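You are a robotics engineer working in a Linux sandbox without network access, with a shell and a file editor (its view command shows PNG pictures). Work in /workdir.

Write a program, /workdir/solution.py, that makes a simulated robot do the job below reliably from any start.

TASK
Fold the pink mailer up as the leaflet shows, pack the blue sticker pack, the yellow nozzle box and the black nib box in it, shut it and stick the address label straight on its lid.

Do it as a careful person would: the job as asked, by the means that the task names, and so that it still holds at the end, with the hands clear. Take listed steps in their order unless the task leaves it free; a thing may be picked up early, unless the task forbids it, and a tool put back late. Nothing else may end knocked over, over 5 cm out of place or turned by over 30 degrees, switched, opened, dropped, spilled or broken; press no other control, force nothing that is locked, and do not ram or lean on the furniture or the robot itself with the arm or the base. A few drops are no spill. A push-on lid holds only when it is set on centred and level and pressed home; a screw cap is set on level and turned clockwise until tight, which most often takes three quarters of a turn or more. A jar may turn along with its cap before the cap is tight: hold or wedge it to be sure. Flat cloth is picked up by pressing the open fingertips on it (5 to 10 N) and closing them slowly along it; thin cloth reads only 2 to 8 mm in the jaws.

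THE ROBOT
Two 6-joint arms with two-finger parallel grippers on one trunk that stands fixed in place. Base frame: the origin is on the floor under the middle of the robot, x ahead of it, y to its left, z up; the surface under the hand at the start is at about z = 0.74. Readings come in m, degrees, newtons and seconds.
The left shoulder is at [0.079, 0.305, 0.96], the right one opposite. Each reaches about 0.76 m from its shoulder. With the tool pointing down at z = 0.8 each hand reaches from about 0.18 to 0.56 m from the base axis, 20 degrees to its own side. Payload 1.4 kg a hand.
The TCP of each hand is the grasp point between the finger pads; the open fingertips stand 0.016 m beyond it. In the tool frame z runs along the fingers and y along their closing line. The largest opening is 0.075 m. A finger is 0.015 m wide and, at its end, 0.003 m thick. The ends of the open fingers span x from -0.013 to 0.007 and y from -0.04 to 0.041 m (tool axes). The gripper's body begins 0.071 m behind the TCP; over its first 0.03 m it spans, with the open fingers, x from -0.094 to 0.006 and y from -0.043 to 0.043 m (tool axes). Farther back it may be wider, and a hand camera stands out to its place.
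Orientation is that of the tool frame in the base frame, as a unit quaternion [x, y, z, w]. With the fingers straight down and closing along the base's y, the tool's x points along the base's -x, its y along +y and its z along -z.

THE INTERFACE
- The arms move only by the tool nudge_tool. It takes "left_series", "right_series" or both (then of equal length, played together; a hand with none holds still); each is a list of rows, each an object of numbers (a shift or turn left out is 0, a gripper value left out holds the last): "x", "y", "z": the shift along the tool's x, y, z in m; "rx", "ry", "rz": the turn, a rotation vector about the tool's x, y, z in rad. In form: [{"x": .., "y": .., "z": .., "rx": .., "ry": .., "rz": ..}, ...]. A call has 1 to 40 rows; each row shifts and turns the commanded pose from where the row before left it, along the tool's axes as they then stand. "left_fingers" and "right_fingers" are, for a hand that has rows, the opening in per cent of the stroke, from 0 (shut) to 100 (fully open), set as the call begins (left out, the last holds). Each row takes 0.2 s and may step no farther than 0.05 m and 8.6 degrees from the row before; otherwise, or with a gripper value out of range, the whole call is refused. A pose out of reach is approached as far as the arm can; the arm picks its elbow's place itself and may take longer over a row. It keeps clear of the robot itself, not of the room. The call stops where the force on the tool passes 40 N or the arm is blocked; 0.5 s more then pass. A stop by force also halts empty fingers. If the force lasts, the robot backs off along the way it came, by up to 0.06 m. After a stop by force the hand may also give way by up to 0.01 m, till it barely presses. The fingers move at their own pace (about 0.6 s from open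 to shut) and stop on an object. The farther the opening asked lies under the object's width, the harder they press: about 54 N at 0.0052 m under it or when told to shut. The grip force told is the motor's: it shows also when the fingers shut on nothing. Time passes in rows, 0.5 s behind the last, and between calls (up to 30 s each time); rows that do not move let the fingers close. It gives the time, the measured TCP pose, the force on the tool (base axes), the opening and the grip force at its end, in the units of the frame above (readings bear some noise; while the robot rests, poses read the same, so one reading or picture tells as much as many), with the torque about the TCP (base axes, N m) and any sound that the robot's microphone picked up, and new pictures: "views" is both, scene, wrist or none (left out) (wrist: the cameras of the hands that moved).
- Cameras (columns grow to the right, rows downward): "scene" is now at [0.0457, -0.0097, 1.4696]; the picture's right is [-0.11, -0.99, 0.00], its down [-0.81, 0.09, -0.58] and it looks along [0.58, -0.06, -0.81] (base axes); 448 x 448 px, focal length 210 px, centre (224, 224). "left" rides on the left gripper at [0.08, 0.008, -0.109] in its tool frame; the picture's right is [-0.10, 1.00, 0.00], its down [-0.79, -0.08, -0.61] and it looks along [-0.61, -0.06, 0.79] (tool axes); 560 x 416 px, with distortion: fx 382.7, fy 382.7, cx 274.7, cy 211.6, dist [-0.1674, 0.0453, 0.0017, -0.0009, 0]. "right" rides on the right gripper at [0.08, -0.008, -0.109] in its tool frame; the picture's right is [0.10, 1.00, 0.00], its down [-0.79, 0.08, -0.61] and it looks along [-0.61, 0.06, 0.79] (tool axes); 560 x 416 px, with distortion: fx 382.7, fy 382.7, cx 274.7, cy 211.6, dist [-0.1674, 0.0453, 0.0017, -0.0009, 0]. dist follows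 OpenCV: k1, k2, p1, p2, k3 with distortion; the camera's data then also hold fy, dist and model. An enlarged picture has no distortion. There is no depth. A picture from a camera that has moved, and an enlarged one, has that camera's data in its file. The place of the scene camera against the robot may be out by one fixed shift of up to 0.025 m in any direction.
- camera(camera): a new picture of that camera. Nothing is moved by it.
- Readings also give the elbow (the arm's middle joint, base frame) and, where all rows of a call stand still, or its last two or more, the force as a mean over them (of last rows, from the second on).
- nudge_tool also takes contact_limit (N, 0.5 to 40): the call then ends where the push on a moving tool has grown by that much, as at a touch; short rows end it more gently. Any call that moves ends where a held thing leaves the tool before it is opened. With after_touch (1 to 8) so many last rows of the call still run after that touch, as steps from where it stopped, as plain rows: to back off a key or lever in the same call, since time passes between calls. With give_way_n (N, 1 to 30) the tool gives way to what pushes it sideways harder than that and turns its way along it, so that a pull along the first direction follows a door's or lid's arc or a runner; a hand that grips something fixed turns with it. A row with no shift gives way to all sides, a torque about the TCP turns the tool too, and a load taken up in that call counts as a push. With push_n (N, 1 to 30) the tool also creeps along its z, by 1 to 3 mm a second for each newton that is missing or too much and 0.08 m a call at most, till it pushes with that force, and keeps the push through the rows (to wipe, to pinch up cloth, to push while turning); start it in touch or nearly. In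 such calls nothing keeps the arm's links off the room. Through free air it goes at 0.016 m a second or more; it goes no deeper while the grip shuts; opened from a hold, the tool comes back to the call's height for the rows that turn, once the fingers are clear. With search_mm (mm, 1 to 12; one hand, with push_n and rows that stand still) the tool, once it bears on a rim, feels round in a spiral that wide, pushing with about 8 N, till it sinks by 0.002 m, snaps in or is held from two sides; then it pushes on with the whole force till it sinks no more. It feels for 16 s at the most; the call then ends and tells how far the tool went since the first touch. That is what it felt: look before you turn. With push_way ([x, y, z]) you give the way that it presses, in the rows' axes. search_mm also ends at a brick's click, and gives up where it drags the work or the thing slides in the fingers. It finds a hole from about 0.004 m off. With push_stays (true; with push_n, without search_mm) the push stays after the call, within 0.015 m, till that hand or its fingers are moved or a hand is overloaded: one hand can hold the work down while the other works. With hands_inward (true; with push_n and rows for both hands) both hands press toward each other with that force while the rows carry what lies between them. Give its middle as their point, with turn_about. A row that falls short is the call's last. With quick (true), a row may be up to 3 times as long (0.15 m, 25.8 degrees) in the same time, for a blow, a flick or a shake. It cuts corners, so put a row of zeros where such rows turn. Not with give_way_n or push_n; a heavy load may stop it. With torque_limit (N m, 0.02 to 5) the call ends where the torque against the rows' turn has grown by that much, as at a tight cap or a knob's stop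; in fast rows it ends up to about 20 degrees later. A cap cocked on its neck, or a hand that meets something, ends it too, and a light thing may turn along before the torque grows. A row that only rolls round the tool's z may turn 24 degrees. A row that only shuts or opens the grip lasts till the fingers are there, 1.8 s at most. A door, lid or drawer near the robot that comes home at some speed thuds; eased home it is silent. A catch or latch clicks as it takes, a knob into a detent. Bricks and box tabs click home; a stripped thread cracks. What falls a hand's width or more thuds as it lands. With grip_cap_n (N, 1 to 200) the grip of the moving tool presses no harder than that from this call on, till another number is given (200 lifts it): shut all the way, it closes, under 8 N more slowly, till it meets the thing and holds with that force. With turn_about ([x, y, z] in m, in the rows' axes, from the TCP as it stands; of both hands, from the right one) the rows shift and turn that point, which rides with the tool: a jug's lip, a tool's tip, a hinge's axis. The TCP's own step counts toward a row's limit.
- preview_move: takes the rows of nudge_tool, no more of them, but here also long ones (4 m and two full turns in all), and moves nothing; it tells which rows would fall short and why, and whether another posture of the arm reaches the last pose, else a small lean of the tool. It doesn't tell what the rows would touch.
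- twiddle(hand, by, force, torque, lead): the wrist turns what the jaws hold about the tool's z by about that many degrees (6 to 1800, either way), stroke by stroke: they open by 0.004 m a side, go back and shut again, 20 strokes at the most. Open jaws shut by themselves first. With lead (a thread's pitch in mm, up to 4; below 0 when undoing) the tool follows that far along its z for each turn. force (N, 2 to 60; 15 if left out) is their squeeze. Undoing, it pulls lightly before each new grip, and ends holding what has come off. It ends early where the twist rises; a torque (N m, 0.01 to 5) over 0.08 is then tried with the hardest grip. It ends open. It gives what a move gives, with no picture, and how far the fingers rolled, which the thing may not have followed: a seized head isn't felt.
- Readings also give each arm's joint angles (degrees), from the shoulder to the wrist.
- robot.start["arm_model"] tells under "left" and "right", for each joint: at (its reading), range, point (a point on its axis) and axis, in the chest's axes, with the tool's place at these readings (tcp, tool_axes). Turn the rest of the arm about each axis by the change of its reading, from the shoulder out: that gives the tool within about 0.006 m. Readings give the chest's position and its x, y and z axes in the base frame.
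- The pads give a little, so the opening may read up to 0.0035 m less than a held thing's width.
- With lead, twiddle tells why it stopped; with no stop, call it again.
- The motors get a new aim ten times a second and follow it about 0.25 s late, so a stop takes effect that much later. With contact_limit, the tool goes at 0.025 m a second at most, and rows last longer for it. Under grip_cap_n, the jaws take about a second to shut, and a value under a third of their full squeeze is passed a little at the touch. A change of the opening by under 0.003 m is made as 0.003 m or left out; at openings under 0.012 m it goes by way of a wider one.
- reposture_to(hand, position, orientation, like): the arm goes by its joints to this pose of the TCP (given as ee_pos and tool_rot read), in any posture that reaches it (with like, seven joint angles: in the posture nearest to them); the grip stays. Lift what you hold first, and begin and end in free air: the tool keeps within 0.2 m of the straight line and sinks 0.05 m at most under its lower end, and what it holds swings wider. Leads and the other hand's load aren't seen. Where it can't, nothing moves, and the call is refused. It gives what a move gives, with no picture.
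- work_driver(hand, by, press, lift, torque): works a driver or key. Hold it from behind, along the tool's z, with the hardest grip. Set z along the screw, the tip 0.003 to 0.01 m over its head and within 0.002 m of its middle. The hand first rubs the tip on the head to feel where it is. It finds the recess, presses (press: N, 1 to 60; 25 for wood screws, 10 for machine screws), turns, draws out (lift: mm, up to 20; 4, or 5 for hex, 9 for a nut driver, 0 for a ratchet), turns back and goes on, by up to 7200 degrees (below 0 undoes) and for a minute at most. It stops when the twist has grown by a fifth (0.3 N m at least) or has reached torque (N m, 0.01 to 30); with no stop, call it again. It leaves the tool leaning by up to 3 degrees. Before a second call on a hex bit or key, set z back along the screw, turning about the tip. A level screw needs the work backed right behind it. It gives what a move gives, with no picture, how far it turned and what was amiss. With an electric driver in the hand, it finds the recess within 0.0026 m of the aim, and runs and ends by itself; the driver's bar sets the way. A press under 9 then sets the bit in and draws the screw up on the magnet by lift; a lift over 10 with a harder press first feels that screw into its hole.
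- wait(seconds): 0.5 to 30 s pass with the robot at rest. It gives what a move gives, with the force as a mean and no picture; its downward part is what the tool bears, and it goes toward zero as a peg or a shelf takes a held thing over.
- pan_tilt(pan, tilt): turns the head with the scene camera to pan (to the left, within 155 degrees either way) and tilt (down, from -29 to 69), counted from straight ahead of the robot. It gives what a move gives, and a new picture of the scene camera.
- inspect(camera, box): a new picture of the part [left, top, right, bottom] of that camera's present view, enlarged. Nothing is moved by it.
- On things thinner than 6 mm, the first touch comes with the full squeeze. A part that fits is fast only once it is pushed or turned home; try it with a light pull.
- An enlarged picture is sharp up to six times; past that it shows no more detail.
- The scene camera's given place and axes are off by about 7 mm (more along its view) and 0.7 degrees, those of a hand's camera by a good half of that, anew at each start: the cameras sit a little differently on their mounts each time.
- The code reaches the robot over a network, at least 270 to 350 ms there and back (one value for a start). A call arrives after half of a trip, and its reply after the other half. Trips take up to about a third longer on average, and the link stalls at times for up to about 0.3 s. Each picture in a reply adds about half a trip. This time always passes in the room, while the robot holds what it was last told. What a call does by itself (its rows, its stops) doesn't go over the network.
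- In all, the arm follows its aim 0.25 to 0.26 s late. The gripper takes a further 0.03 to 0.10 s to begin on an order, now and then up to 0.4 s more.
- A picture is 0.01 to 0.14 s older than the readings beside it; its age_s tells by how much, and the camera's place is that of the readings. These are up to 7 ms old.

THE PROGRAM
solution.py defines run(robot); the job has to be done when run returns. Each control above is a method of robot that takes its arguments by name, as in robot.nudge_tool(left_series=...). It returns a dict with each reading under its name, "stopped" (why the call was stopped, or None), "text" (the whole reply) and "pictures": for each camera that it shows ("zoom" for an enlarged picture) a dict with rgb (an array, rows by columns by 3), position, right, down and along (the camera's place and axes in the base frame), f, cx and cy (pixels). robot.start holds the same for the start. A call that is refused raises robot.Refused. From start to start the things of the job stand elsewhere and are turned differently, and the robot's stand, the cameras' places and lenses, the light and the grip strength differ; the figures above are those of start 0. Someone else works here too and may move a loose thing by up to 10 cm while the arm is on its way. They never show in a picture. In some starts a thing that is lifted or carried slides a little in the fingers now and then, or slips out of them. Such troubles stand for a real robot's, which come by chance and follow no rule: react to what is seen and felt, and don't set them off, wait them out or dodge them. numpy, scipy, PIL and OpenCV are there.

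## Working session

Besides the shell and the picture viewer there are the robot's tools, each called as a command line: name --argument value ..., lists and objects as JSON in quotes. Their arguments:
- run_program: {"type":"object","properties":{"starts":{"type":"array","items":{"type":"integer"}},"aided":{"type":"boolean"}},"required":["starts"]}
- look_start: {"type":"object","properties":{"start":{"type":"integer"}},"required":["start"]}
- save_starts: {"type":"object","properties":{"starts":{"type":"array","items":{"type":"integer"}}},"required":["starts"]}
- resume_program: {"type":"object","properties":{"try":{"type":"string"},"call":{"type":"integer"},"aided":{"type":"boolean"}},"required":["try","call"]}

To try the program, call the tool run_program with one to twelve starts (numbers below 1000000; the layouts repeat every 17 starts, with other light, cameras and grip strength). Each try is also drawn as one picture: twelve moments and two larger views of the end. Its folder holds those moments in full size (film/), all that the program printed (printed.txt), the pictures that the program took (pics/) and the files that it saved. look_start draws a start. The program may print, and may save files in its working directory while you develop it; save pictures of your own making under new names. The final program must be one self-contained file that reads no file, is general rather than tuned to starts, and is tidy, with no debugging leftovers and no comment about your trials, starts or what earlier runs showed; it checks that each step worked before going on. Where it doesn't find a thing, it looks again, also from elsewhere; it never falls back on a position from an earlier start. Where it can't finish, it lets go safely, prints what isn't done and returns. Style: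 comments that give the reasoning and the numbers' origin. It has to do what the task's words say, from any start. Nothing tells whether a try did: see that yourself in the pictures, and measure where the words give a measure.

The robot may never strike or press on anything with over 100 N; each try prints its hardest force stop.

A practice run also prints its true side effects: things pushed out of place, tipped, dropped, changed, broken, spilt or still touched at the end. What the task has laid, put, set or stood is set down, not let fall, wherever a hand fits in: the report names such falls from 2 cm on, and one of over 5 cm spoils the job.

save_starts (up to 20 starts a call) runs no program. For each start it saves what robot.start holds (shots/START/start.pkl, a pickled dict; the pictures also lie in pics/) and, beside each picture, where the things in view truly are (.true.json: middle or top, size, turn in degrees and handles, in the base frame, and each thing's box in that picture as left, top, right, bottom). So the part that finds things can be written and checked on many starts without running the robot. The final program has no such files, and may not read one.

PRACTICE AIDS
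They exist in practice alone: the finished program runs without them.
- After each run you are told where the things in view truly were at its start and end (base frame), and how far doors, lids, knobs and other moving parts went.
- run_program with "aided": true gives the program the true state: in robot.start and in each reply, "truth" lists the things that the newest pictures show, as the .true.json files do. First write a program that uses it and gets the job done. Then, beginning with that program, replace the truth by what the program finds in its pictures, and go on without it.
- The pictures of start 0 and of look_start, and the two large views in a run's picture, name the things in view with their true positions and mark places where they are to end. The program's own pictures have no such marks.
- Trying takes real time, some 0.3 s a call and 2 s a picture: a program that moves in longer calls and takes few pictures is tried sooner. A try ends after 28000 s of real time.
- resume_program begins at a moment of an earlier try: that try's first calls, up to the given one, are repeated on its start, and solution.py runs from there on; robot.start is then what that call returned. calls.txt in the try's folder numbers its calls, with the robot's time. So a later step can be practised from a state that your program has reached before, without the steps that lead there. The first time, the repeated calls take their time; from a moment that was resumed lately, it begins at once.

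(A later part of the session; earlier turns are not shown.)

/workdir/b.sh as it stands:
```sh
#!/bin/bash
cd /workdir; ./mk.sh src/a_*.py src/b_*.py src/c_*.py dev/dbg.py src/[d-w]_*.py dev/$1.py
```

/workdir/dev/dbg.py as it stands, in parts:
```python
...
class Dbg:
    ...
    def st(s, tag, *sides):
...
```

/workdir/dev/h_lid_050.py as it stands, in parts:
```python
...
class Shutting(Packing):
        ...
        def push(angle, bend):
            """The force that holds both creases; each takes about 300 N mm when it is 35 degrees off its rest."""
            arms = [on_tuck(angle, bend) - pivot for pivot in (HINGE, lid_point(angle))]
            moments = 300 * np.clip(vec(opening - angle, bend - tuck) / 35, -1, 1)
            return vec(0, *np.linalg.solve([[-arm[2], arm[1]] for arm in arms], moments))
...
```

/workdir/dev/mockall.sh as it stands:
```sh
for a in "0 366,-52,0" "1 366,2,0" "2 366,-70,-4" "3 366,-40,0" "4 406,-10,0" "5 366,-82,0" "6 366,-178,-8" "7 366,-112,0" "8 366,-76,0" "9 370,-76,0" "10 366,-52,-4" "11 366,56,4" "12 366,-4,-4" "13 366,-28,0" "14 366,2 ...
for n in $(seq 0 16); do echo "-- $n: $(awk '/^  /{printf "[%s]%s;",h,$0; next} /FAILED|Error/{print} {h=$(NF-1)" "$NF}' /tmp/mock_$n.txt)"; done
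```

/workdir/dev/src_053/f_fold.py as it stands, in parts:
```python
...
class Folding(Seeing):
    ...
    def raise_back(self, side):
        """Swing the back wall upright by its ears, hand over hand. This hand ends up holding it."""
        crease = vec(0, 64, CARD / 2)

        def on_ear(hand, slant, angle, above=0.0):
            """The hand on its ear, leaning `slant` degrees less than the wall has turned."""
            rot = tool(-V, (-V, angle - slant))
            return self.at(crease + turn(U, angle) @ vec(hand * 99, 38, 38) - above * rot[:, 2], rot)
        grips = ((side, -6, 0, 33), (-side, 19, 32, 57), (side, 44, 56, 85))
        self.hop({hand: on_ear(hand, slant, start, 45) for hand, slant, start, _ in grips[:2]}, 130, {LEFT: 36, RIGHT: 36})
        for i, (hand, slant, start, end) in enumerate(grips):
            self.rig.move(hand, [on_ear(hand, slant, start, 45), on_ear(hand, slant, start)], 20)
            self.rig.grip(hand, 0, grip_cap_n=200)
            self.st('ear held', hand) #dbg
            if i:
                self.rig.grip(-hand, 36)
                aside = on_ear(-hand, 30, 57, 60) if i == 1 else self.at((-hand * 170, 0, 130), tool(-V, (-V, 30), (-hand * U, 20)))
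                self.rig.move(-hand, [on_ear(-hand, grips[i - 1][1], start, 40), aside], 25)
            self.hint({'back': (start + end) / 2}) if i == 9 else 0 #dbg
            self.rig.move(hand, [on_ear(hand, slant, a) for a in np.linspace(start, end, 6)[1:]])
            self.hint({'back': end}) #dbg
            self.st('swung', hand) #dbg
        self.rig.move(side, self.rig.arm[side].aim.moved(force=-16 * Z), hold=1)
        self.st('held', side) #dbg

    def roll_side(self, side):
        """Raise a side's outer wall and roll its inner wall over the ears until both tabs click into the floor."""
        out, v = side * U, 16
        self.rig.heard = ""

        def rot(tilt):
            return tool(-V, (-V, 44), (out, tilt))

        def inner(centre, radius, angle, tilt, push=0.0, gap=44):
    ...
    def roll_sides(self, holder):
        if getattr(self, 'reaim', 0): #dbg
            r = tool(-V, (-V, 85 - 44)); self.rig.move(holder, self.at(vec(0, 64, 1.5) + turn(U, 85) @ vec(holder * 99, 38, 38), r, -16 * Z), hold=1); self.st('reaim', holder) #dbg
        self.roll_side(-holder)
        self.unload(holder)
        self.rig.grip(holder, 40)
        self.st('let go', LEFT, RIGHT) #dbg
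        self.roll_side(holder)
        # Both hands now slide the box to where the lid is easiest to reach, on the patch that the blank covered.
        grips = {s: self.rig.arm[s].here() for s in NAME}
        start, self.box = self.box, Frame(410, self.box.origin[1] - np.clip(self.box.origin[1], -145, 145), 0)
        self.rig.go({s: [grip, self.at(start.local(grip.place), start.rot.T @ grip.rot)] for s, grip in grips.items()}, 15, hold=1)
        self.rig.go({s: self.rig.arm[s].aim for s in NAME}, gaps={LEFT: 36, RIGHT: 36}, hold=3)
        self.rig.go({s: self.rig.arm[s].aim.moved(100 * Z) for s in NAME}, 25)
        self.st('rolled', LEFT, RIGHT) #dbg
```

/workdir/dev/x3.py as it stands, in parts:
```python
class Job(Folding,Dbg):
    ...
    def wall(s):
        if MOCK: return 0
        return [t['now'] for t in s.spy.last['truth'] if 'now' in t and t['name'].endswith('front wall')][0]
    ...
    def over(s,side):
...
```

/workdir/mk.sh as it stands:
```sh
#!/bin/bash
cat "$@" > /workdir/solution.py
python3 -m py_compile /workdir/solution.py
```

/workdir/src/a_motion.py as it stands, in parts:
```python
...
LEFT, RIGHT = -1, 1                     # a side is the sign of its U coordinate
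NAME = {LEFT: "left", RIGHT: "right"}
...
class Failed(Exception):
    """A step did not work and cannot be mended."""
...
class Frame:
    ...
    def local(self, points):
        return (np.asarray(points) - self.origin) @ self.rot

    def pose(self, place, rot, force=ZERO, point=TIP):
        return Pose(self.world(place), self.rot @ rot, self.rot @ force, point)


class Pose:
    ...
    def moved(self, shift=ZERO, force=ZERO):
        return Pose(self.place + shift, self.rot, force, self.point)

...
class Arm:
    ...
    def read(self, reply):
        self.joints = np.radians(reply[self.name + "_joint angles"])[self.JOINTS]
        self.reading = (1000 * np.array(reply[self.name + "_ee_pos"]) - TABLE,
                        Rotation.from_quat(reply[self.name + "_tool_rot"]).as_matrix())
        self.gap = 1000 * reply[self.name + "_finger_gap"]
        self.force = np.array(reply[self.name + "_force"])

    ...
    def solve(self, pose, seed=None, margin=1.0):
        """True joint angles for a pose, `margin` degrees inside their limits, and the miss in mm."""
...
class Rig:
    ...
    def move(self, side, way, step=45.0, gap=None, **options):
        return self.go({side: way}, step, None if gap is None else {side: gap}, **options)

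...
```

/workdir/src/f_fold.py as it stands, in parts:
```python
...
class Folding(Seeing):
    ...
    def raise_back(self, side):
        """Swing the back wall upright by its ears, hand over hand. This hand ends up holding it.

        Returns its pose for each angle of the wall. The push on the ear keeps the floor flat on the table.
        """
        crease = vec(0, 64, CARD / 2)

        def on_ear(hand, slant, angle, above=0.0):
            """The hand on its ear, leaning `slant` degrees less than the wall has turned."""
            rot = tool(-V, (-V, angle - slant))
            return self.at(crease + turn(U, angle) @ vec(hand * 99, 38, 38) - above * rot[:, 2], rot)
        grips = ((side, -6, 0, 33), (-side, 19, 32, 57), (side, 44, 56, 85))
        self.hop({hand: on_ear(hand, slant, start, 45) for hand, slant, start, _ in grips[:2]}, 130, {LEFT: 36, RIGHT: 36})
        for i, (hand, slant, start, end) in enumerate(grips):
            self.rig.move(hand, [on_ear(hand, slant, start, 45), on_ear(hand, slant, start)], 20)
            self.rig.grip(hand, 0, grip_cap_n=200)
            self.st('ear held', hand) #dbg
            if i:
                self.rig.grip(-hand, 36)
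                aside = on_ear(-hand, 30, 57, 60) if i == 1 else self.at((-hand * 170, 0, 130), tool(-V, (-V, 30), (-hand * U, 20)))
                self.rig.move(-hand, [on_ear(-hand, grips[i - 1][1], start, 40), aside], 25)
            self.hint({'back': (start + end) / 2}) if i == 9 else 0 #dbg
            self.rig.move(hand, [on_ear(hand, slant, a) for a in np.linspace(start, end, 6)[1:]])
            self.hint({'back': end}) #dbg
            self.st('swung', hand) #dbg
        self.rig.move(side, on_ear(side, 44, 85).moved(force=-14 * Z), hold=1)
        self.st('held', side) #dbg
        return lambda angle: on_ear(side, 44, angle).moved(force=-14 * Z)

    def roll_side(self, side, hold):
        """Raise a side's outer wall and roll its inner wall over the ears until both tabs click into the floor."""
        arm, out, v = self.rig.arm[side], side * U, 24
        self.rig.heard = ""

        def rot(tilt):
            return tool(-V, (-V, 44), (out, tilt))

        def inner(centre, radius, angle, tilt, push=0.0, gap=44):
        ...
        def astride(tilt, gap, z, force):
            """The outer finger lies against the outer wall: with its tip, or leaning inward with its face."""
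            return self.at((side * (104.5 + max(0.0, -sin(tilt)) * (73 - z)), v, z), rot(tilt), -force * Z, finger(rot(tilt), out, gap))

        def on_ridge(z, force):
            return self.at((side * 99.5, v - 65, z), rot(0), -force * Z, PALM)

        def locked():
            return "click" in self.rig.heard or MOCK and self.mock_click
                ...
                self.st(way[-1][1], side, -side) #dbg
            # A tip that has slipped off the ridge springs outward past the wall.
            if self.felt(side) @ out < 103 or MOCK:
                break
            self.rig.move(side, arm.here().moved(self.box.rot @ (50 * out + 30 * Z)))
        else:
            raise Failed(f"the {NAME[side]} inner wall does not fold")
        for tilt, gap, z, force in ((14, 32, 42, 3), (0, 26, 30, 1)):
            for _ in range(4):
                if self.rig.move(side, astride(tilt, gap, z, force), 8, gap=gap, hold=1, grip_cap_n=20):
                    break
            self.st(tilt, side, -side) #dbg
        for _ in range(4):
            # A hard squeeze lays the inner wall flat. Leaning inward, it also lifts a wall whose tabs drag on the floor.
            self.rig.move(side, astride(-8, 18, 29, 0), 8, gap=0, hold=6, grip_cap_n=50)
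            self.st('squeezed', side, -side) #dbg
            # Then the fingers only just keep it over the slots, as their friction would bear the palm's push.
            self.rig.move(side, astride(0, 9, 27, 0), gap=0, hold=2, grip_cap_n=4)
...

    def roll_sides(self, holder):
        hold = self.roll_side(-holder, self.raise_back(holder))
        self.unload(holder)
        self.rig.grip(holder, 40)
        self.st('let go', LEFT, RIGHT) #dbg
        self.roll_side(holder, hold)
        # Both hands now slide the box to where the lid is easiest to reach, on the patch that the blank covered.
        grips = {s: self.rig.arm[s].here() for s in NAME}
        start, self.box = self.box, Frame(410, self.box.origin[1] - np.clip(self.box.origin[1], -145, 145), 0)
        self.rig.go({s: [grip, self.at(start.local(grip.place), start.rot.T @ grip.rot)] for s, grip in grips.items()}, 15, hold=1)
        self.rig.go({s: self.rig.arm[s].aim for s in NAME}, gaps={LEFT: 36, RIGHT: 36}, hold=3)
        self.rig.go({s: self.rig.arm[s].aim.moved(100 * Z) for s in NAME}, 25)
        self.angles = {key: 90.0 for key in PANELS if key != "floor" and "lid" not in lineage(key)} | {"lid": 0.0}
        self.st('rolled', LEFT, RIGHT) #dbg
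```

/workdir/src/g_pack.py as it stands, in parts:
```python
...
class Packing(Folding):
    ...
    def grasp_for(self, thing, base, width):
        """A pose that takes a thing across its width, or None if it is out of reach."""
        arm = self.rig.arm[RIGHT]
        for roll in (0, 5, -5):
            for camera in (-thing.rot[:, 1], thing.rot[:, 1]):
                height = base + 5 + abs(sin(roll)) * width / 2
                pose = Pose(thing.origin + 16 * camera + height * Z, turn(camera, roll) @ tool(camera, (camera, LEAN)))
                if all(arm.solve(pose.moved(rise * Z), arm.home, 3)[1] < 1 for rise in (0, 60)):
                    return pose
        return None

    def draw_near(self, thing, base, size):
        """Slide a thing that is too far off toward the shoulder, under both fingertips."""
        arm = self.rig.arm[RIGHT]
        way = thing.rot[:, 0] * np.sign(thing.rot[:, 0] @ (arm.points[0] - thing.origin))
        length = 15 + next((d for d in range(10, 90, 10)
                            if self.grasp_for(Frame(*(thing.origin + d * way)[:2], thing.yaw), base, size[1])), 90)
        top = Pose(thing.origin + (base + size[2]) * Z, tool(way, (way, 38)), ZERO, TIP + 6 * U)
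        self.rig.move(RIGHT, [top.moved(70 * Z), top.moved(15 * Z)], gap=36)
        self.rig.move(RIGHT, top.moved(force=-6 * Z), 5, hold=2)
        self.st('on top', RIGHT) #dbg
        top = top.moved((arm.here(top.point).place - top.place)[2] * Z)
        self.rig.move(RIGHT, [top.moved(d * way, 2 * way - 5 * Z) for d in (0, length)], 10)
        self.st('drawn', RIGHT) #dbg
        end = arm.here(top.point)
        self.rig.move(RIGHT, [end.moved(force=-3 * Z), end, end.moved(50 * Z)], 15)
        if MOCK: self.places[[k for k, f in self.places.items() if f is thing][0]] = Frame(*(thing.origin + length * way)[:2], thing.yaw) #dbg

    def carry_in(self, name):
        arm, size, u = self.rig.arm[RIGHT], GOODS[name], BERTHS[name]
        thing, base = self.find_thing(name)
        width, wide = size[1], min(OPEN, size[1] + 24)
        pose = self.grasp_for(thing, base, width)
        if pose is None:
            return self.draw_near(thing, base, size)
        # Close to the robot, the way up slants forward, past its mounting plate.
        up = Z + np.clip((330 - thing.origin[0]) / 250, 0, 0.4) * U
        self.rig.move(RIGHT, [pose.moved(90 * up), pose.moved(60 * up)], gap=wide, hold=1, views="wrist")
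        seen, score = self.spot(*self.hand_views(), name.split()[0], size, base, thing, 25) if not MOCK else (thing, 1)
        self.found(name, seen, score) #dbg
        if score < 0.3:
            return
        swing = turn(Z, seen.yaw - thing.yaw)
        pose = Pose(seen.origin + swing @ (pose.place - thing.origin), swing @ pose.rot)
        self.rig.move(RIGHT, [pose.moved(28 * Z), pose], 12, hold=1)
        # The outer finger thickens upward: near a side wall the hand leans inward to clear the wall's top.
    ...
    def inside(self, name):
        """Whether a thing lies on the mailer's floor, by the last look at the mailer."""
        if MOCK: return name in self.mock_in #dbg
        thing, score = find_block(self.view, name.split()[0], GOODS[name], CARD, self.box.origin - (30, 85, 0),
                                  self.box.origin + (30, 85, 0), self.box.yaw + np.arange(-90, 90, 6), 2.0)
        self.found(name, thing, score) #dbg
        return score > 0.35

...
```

View /tmp/a.png

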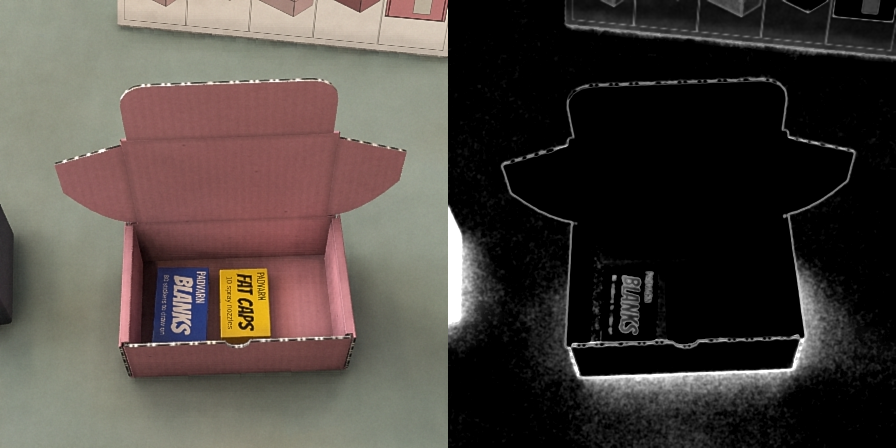

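```bash
cd /workdir; python3 - <<'E'
p='src/g_pack.py'; s=open(p).read()
s=s.replace('''                if all(arm.solve(pose.moved(rise * Z), arm.home, 3)[1] < 1 for rise in (0, 60)):
                    return pose
''','''                # With the elbow bent by less than 35 degrees the forearm swings for seconds after a move.
                if all(miss < 1 and joints[2] > np.radians(35)
                       for joints, miss in (arm.solve(pose.moved(rise * Z), arm.home, 3) for rise in (0, 60))):
                    return pose
''')
s=s.replace("length = 15 + next((d for d in range(10, 90, 10)","length = 25 + next((d for d in range(5, 85, 5)").replace("base, size[1])), 90)","base, size[1])), 85)")
s=s.replace('''        self.rig.move(RIGHT, [pose.moved(90 * up), pose.moved(60 * up)], gap=wide, hold=1, views="wrist")''','''        self.rig.move(RIGHT, pose.moved(75 * up), gap=wide)
        self.rig.move(RIGHT, pose.moved(60 * up), 10, hold=3, views="wrist")''')
s=s.replace("return score > 0.35","# Print on the other things scores up to 0.3.\n        return score > 0.42 or (abs(self.box.local(self.places[name].origin)) < (100, 64, 1)).all()")
open(p,'w').write(s)
p='src/f_fold.py'; s=open(p).read()
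old=s[s.index("        for _ in range(4):\n            # A hard squeeze"):s.index("    def roll_sides")]
new='''        for _ in range(5):
            # A hard squeeze lays the inner wall flat. Leaning inward, it also lifts a wall whose tabs drag on the floor.
            self.rig.move(side, astride(-8, 18, 29, 0), 8, gap=0, hold=6, grip_cap_n=45)
            self.st('squeezed', side, -side) #dbg
            # The fingers' friction would bear the palm's push. So they only just keep the wall over
            # its slots, and let go and take hold again while the palm rolls the ridge over.
            self.rig.move(side, astride(0, 12, 27, 0), gap=12, hold=1, grip_cap_n=4)
            self.st('eased', side, -side) #dbg
            for z, force, gap in ((78, 10, 0), (76, 18, 0), (74, 23, 0), (74, 23, 12), (74, 23, 0), (74, 23, 12), (74, 23, 0)):
                self.rig.move(side, on_ridge(z, force), 3, gap=gap, hold=3)
                self.st(gap, side, -side); self.mock_click = force == 23 #dbg
                if locked():
                    self.rig.move(side, on_ridge(75, 12), gap=0, hold=3, grip_cap_n=10)
                    return
            self.rig.move(side, on_ridge(83, 0), gap=18, hold=1)
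            if locked():
                return self.rig.move(side, on_ridge(75, 12), gap=0, hold=3, grip_cap_n=10)
        raise Failed(f"the tabs of the {NAME[side]} wall do not lock")

'''
s=s.replace(old,new)
s=s.replace("def roll_side(self, side, hold):","def roll_side(self, side):")
s=s.replace("        hold = self.roll_side(-holder, self.raise_back(holder))\n","        self.raise_back(holder)\n        self.roll_side(-holder)\n").replace("self.roll_side(holder, hold)","self.roll_side(holder)")
s=s.replace("        return lambda angle: on_ear(side, 44, angle).moved(force=-14 * Z)\n","")
s=s.replace('''This hand ends up holding it.

        Returns its pose for each angle of the wall. The push on the ear keeps the floor flat on the table.
        """''','''This hand ends up holding it."""''')
s=s.replace("        self.rig.move(side, on_ear(side, 44, 85).moved(","        # The push on the ear keeps the floor flat on the table against the crease's spring.\n        self.rig.move(side, on_ear(side, 44, 85).moved(")
open(p,'w').write(s)
E
./b.sh x5; bash dev/mockall.sh
```

```text
-- 0: 
-- 1: [side walls]  squeezed arms=29(m5/m5);[the goods]  held trunk=8(r:cam/1);
-- 2: [front wall]  hop trunk=18(r:cam/1);[side walls]  squeezed arms=32(m5/m5);
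-- 3: [side walls]  squeezed arms=32(m5/m5);
-- 4: [front wall]  35 -miss=-26(r);[front wall]  rest -miss=-45(r);[side walls]  ear held -miss=-8(r);
-- 5: 
-- 6: [front wall]  hop trunk=9(r:cam/1);[front wall]  look -miss=-4(l);[back ear]  hop -miss=-30(l);[back ear]  touch -miss=-32(l);[back ear]  22 -miss=-35(l);[back ear]  top -miss=-43(l);[back ear]  128 -miss=-14(l);[back ear]  flat -miss=-18(l);[back ear]  look -miss=-5(l);[side walls]  ear held -miss=-20(l);[side walls]  ear held -miss=-17(l);[right wing]  lid held -miss=-13(r);[label on]  stuck -miss=-23(l);
-- 7: 
-- 8: 
-- 9: 
-- 10: [front wall]  hop trunk=18(r:cam/1);[side walls]  squeezed arms=30(m5/m5);
-- 11: [front wall]  hop trunk=18(l:cam/1);[side walls]  squeezed arms=30(m5/m5);
-- 12: [front wall]  hop trunk=15(r:f+b/1);[front wall]  45 trunk=18(r:f+b/1);[side walls]  squeezed arms=32(m5/m5);
-- 13: [side walls]  squeezed arms=30(m5/m5);
-- 14: [side walls]  squeezed arms=28(m5/m5);
-- 15: 
-- 16: 
```

```bash
cd /workdir; sed -i 's/astride(-8, 18, 29, 0)/astride(-6, 16, 29, 0)/' src/f_fold.py; ./b.sh x5
```

```text
(no output)
```

resume_program --try "055_start7" --call 143 --aided true

```text
start 7: the program ran to its end; ended at 811 s after 189 calls; force stops 5, the hardest at 46 N; side effects: none; picture: runs/061_start7/film.png
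truly, at the start (base frame, m): pink mailer middle [0.413, -0.044, 0.741], turned -105.0 degrees; blue sticker pack middle [0.563, -0.487, 0.756], turned 86.0 degrees; pink mailer inside top [0.417, -0.046, 0.743], turned -105.0 degrees; yellow nozzle box middle [0.478, -0.48, 0.756], turned 86.0 degrees; black nib box middle [0.648, -0.494, 0.756], turned 86.0 degrees; address label middle [0.404, 0.274, 0.815], turned -82.0 degrees; pink mailer right inner wall middle [0.356, -0.253, 0.741], turned to 0.0 degrees (shut 90.0, open 0.0); label feeder middle [0.442, 0.279, 0.777], turned -82.0 degrees; pink mailer right wall top middle [0.366, -0.216, 0.741], turned to 0.0 degrees (shut 90.0, open 0.0); pink mailer right front ear middle [0.284, -0.143, 0.741], turned to -0.0 degrees (shut 90.0, open 0.0); pink mailer right outer wall middle [0.377, -0.179, 0.741], turned to 0.0 degrees (shut 90.0, open 0.0); pink mailer right back ear middle [0.474, -0.194, 0.741], turned to 0.0 degrees (shut 90.0, open 0.0); pink mailer left inner wall middle [0.469, 0.164, 0.741], turned to 0.0 degrees (shut 90.0, open 0.0); pink mailer left front ear middle [0.352, 0.105, 0.741], turned to -0.0 degrees (shut 90.0, open 0.0); pink mailer front wall middle [0.317, -0.019, 0.741], turned to 0.0 degrees (shut 90.0, open 0.0); pink mailer left wall top middle [0.459, 0.127, 0.741], turned to 0.0 degrees (shut 90.0, open 0.0)
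truly, at the end (base frame, m): address label middle [0.401, -0.041, 0.812], turned -92.0 degrees; label feeder middle [0.442, 0.279, 0.777], turned -82.0 degrees; order goods board middle [0.564, -0.488, 0.744], turned 86.0 degrees
truly, parts that move: pink mailer right inner wall turns from 90 (shut) to 0 (open) degrees: 0 at the start, 0 to 111.2 on the way, 89.7 at the end; pink mailer right wall top turns from 90 (shut) to 0 (open) degrees: 0 at the start, 0 to 98.3 on the way, 89.7 at the end; pink mailer right front ear turns from 90 (shut) to 0 (open) degrees: -0 at the start, -0 to 93.4 on the way, 89.6 at the end; pink mailer right outer wall turns from 90 (shut) to 0 (open) degrees: 0 at the start, 0 to 90.4 on the way, 89.6 at the end; pink mailer right back ear turns from 90 (shut) to 0 (open) degrees: 0 at the start, 0 to 94.9 on the way, 89.6 at the end; pink mailer left inner wall turns from 90 (shut) to 0 (open) degrees: 0 at the start, 0 to 111.7 on the way, 89.3 at the end; pink mailer left front ear turns from 90 (shut) to 0 (open) degrees: -0 at the start, -0 to 95.8 on the way, 89.6 at the end; pink mailer front wall turns from 90 (shut) to 0 (open) degrees: 0 at the start, 0 to 89.5 on the way, 89.4 at the end
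```

```bash
cd /workdir; cut -c1-150 runs/061*/log.txt | tail -n +12 | grep -v "^    seen.*share 0.[6-9].$\|look $"
```

```text
[162]120 l(-81,21,57.7)F(1,-0,5)g44 r(102,34,40.9)F(0,1,11)g2 Lbe=92 Lfe=89 Li=62 Lo=88 Lt=72 |1,4 y-1 t0
[163]14 l(-106,22,42.9)F(-4,-1,4)g31 r(102,34,40.9)F(0,1,11)g2 Li=67 Lt=78 |1,4 y-1 t0
[164]0 l(-104,26,33.8)F(-3,-2,5)g25 r(102,34,40.9)F(-1,1,10)g2 Lbe=91 Li=84 Lo=89 |1,4 y-1 t0
[165]squeezed l(-106,27,35.2)F(-4,-3,7)g10 r(103,34,40.9)F(1,2,8)g2 Li=112 Lt=68 |2,5 y-2 t0
[166]eased l(-103,25,29.9)F(-1,-1,1)g10 r(103,34,40.9)F(-1,0,10)g2 Li=109 |2,5 y-2 t0
[167]0 l(-98,-42,83.1)F(-4,-7,20)g8 r(103,34,40.8)F(1,2,9)g2 Li=111 |3,5 y-1 t0
[168]0 l(-100,-42,80.6)F(-2,-11,27)g8 r(103,34,40.7)F(-1,2,7)g2  |3,5 y-2 t0
[169]0 l(-101,-43,77.3)F(-1,-8,27)g8 r(103,34,40.7)F(-0,2,8)g2  |3,5 y-2 t0
  !! 170 stopped in row 2 (left hand): the force on the tool passed its limit at 40 N 
[170]12 l(-98,27,25.9)F(-4,-3,9)g12 r(104,39,44.8)F(-1,2,1)g2  |4,8 y-2 t1
[172]0 l(-103,-43,72.7)F(1,-4,30)g9 r(104,30,40.9)F(2,3,7)g2 Li=105 Lt=75 |4,5 y-3 t0
  !! 173 heard: click, click
[173]12 l(-102,-42,72.0)F(3,-2,27)g12 r(104,30,40.9)F(4,2,7)g2 Li=93 Lt=87 |4,5 y-3 t0
[176]letgo l(-98,-40,77.0)F(-2,-4,26)g10 r(98,25,39.8)F(1,2,-2)g40 Li=90 Lt=90 |4,5 y-3 t0
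[177]ready r(225,17,63.0)F(1,-0,3)g44 l(-98,-40,77.0)F(-1,-3,26)g10 fW=88 |4,5 y-3 t0
[178]up r(102,16,104.6)F(1,3,-4)g44 l(-98,-40,77.0)F(-1,-3,26)g10 Ro=86 |4,5 y-3 t0
[179]75 r(73,16,76.5)F(2,0,6)g44 l(-98,-40,76.9)F(-1,-3,27)g10 Rbe=92 Ri=21 Ro=90 Rt=66 |4,6 y-3 t0
[180]120 r(80,17,53.5)F(-0,2,3)g44 l(-98,-40,76.9)F(-1,-3,27)g10 Rbe=90 Rfe=91 Ri=32 Ro=89 Rt=98 |4,6 y-3 t0
[181]14 r(108,20,38.9)F(3,-1,2)g31 l(-98,-40,76.9)F(-2,-3,26)g10 Ri=47 |4,6 y-3 t0
[182]0 r(107,22,30.3)F(2,-0,5)g26 l(-99,-40,76.7)F(-1,-3,27)g10 Ri=63 |4,6 y-3 t0
[183]squeezed r(108,27,32.8)F(3,2,3)g9 l(-99,-39,76.9)F(-2,-3,27)g10 Ri=111 Ro=90 Rt=69 |2,8 y-2 t0
[184]eased r(105,25,29.6)F(0,-1,4)g13 l(-99,-40,76.8)F(-1,-2,27)g9 Ri=105 Rt=70 |2,8 y-2 t0
[185]0 r(99,-40,80.7)F(2,-3,15)g13 l(-99,-40,76.6)F(-1,-3,27)g9  |2,8 y-2 t0
[186]0 r(100,-42,79.0)F(2,-3,25)g13 l(-99,-40,76.5)F(1,-2,26)g9  |2,8 y-2 t0
  !! 187 stopped in row 4 (right hand): the force on the tool passed its limit at 42 N 
[187]0 r(100,30,25.8)F(3,-4,15)g13 l(-99,31,24.6)F(0,0,6)g10  |2,11 y-2 t1
  !! 189 stopped in row 7 (right hand): the force on the tool passed its limit at 46 N 
[189]12 r(99,35,27.3)F(1,-4,16)g13 l(-98,32,24.7)F(0,1,4)g9  |1,14 y-1 t1
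[191]0 r(100,-39,75.2)F(3,1,27)g13 l(-99,-36,78.0)F(2,4,16)g9  |1,14 y-1 t0
[192]12 r(100,-39,75.1)F(3,0,27)g13 l(-99,-37,78.0)F(2,4,17)g9  |1,14 y-1 t0
[193]0 r(100,-39,75.1)F(2,1,27)g13 l(-99,-37,78.0)F(1,4,17)g9  |1,14 y-1 t0
[195]squeezed r(107,23,26.7)F(4,3,5)g9 l(-99,-37,78.1)F(-1,1,16)g10 Ri=108 Rt=72 |1,13 y-2 t1
  !! 196 heard: click, click
[196]eased r(106,17,20.7)F(-2,2,-0)g12 l(-99,-37,78.2)F(-1,1,15)g9 Ri=99 Rt=80 |1,13 y-2 t0
[197]0 r(101,-47,76.0)F(-1,-8,30)g10 l(-99,-37,78.0)F(-0,2,17)g9 Ri=90 Rt=90 |1,13 y-2 t0
  !! 198 stopped in row 2 (right hand): the force on the tool passed its limit at 46 N 
[201]rolled l(-98,31,120.4)F(1,1,-2)g36 r(100,18,113.8)F(1,1,-3)g36  |13,12 y1 t0
[203]look  |2,-1 y0 t0
== lock the side walls: call 203 t=504
    [203] blue [393. -97.] -89 s0.00 
    [205] blue [ 574. -485.] 86 s0.98 err [-1.8 -1.7] -0.0
    [207] blue [ 570. -496.] 85 s0.85 err [2.2 9.6] 1.0
[209]held r(470,131,13.9)F(-1,2,11)g52  |2,-1 y0 t0
[210]over r(-52,-14,105.1)F(5,-5,-1)g52 bW=89 fW=89 |2,-1 y0 t0
[211]down r(-51,-17,10.0)F(3,-4,15)g52  |2,0 y0 t0
    seen [423. -13.] y0.8 moved [1. 0.] share 0.57
    [215] blue [425.  38.] 1 s0.65 err [ 1.6 -9.1] 1.1
    [215] yell [393. -98.] -89 s0.00 
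    [217] yell [ 490. -478.] 86 s0.95 err [-1.9 -1.2] -0.0
    [219] yell [ 484. -488.] 86 s0.83 err [3.5 8.2] -0.0
[221]held r(461,56,12.4)F(-0,2,9)g47 
[222]over r(6,-13,101.1)F(2,-3,1)g47 
[223]down r(7,-18,5.8)F(-0,0,15)g47 
    seen [423. -12.] y0.7 moved [-0.  0.] share 0.58
    [227] yell [419. -21.] 1 s0.87 err [ 0.2 -1.2] 0.2
    [227] blac [415.  41.] -5 s0.32 err [509.9 290.5] -88.8
    [229] blac [ 658. -492.] 86 s0.57 err [-0.9 -1.2] -0.0
[231]ontop r(483,227,23.3)F(-3,-7,16)g35 
[232]drawn r(477,138,24.4)F(1,6,6)g35 
    seen [423. -12.] y0.8 moved [0. 0.] share 0.58
    [235] blac [415.  41.] -5 s0.33 err [511.8 215.9] -85.8
    [237] blac [ 584. -488.] 89 s0.63 err [-0.9 -1.1] -0.0
[239]ontop r(477,153,22.9)F(-3,-9,21)g35 
[240]drawn r(479,138,24.6)F(-0,6,6)g35 
    [243] blac [415.  41.] -5 s0.32 err [514.2 210.6] -84.8
    [245] blac [ 578. -490.] 91 s0.64 err [-0.5 -1.1] -1.0
    [247] blac [ 576. -496.] 91 s0.87 err [1.6 5.9] -1.0
[249]held r(470,137,13.3)F(-0,2,10)g39 
[250]over r(57,-14,103.5)F(2,-3,0)g39 
[251]down r(60,-16,9.6)F(1,-2,15)g39 
    seen [423. -12.] y1.1 moved [0. 0.] share 0.55
    [255] blac [421. -71.] 1 s0.82 err [2.1 2.7] 2.9
== pack the goods: call 255 t=623
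[258]lidheld r(124,81,138.4)F(2,4,-0)g46 l(-63,64,183.6)F(1,1,1)g2 
[259]swept r(117,37,141.0)F(4,8,0)g46 l(-62,63,182.0)F(-0,-0,6)g2 Rw=38 |-1,-4 y-2 t0
[260]swept r(82,27,141.1)F(2,-2,-1)g46 l(-61,62,182.1)F(-2,1,6)g2 Rw=111 |-1,-3 y-2 t0
[261]swept r(59,58,141.0)F(2,-10,0)g46 l(-62,62,181.6)F(-0,5,8)g2 Rw=172
[262]clamped r(57,61,139.1)F(2,-4,1)g6 l(-63,64,183.6)F(0,8,1)g2 
[266]wing r(119,64,211.2)F(-1,-6,-1)g50 Rw=94
    seen [423. -11.] y1.1 moved [-1.  0.] share 0.59 wingR:97
== fold the right wing: call 268 t=651
[271]lidheld l(-125,79,145.9)F(-1,4,-1)g48 r(61,64,180.0)F(0,0,1)g2 Rw=92 |2,-5 y2 t1
[272]swept l(-118,36,146.1)F(-2,4,1)g47 r(61,62,178.2)F(1,-4,9)g2 Lw=40 |2,-6 y2 t0
[273]swept l(-82,28,147.2)F(-3,4,-0)g48 r(60,62,178.1)F(2,2,10)g2 Lw=111 |1,-5 y2 t1
[274]swept l(-60,56,146.8)F(-1,-3,1)g45 r(61,62,177.8)F(0,4,12)g2 Lw=172 |0,-3 y1 t1
[275]clamped l(-59,58,145.1)F(-1,4,1)g6 r(61,63,180.2)F(0,-3,1)g2 Rw=90 |1,-3 y1 t1
[279]wing l(-121,61,215.9)F(0,-2,-2)g50 Lw=96 |2,-2 y-0 t0
    seen [421. -13.] y1.4 moved [ 2. -2.] share 0.61 wingL:98
== fold the left wing: call 281 t=681
[285]50 l(-46,40,209.8)F(-1,0,8)g2 lid=4 tuck=46 |-0,-1 y-1 t1
[286]100 l(-45,33,197.3)F(-2,-2,8)g2 lid=3 tuck=81 |1,-1 y-1 t0
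[289]tuck l(-109,14,239.0)F(2,5,0)g30 tuck=46 |2,-1 y-0 t0
    seen [420. -14.] y1.3 moved [ 1. -1.] share 0.66 tuck:46
== fold the tuck: call 291 t=710
[292]over r(-2,34,240.8)F(-1,0,1)g62 
[293]lowered r(-0,-84,132.6)F(-0,1,3)g62 lid=52 tuck=62
[294]ready r(-0,-84,132.3)F(1,-0,2)g62 l(-1,69,48.9)F(-3,-3,-2)g0 bW=91
[295]((-59,112,18,5),([-2.4,-6.5,-1.6])) r(1,-55,113.6)F(1,-5,1)g62 l(-1,65,51.1)F(1,8,-0)g0 lid=49 tuck=104
[296]((-51,103,13,5),([-2.1,-1.8,-0.7])) r(1,-52,103.7)F(2,-6,4)g62 l(-1,65,51.1)F(1,6,-1)g0 lid=53 tuck=110
[297]((-51,99,13,5),([-0.8,-2.4,-0.6])) r(-0,-51,99.6)F(5,-5,4)g62 l(-1,65,51.1)F(1,6,-0)g0 lid=55 tuck=113
[298]((-51,84,16,5),([-0.4,-1.5,-2.])) r(-1,-52,86.0)F(2,-3,7)g62 l(-1,65,51.0)F(-0,6,-1)g0 lid=63 tuck=115
[299]takenover r(-0,2,93.5)F(1,-1,3)g75 l(-1,67,51.3)F(3,11,-2)g0 lid=74 tuck=102 |2,-1 y-0 t0
[300]home r(2,-6,72.2)F(4,-6,23)g75 l(-1,67,50.9)F(1,3,0)g0 lid=92 tuck=88 |4,-5 y-1 t0
[302]released r(0,-2,189.5)F(-1,-1,-1)g75  |3,-4 y-1 t0
[304]look  |1,-2 y-0 t0
    seen [414. -15.] y0.3 moved [ 2. -3.] share 0.71 lid:92 tuck:94
== shut the lid: call 304 t=750
    [306] addr [414. 274.] 8 s0.58 err [-0.9  0.6] -0.0
    [307] addr [412. 276.] 8 s0.46 err [2.2 1.2] -0.0
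  !! 313 stopped in row 2 (left hand): the force on the tool passed its limit at 40 N 
[315]peeled l(-290,-11,173.1)F(1,-1,-3)g0  |1,-2 y-0 t0
    address label [-286.2    4.9  149. ] 6.7 60
    [316] addr [392. 256.] 17 s0.00 
[319]laid l(22,-23,86.3)F(-1,1,2)g0 
    address label [23.8  8.3 84. ] -0.3 2
[324]open l(21,-23,78.2)F(3,3,-1)g42 
    address label [25.8 -3.7 73. ] -2.3 1
[329]stuck l(17,-38,162.8)F(-4,-3,-2)g30 
    address label [25.8 -3.7 72. ] -2.3 2
    seen [409. -17.] y-1.3 moved [ 2. -5.] share 0.73 lid:91
    [332] addr [409. -40.] -2 s0.38 err [0.5 1.8] 0.3
== stick the label on: call 332 t=810
```

```bash
cd /workdir && ls && wc -l src/* dev/dbg.py dev/x5.py solution.py && cat b.sh && cat dev/x5.py
```

```text
__pycache__
b.sh
dev
geo.py
last.sh
mk.sh
mont.py
pics
res.py
runs
shots
solution.py
src
start0
state
   275 src/a_motion.py
    55 src/b_mailer.py
   428 src/c_eyes.py
    38 src/d_hands.py
   153 src/e_seeing.py
   318 src/f_fold.py
    89 src/g_pack.py
   112 src/h_lid.py
    80 src/i_label.py
    49 src/j_job.py
   129 dev/dbg.py
    19 dev/x5.py
  1745 solution.py
  3490 total
#!/bin/bash
cd /workdir; ./mk.sh src/a_*.py src/b_*.py src/c_*.py dev/dbg.py src/[d-w]_*.py dev/$1.py
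class DJob(Job,Dbg):
    def __init__(s,robot):
        spy=Spy(robot); s.setup(spy); Job.__init__(s,spy); s.hint({})
        if MOCK: s.use_prior(); s.box=Frame(*MOCK_BOX); s.find_mailer=s.park
STOP=os.environ.get('STOP') or 'xx'
def run(robot):
    j=DJob(robot); done=j.restore()
    try:
        for name,f in j.steps():
            if done:
                if name==done: done=None
                continue
            if MOCK: print(name)
            f(); j.mark(name)
            if STOP in name: break
    except Failed as e: print('FAILED',e)
    except Exception:
        import traceback; print(traceback.format_exc())
    j.spy.dump()
```

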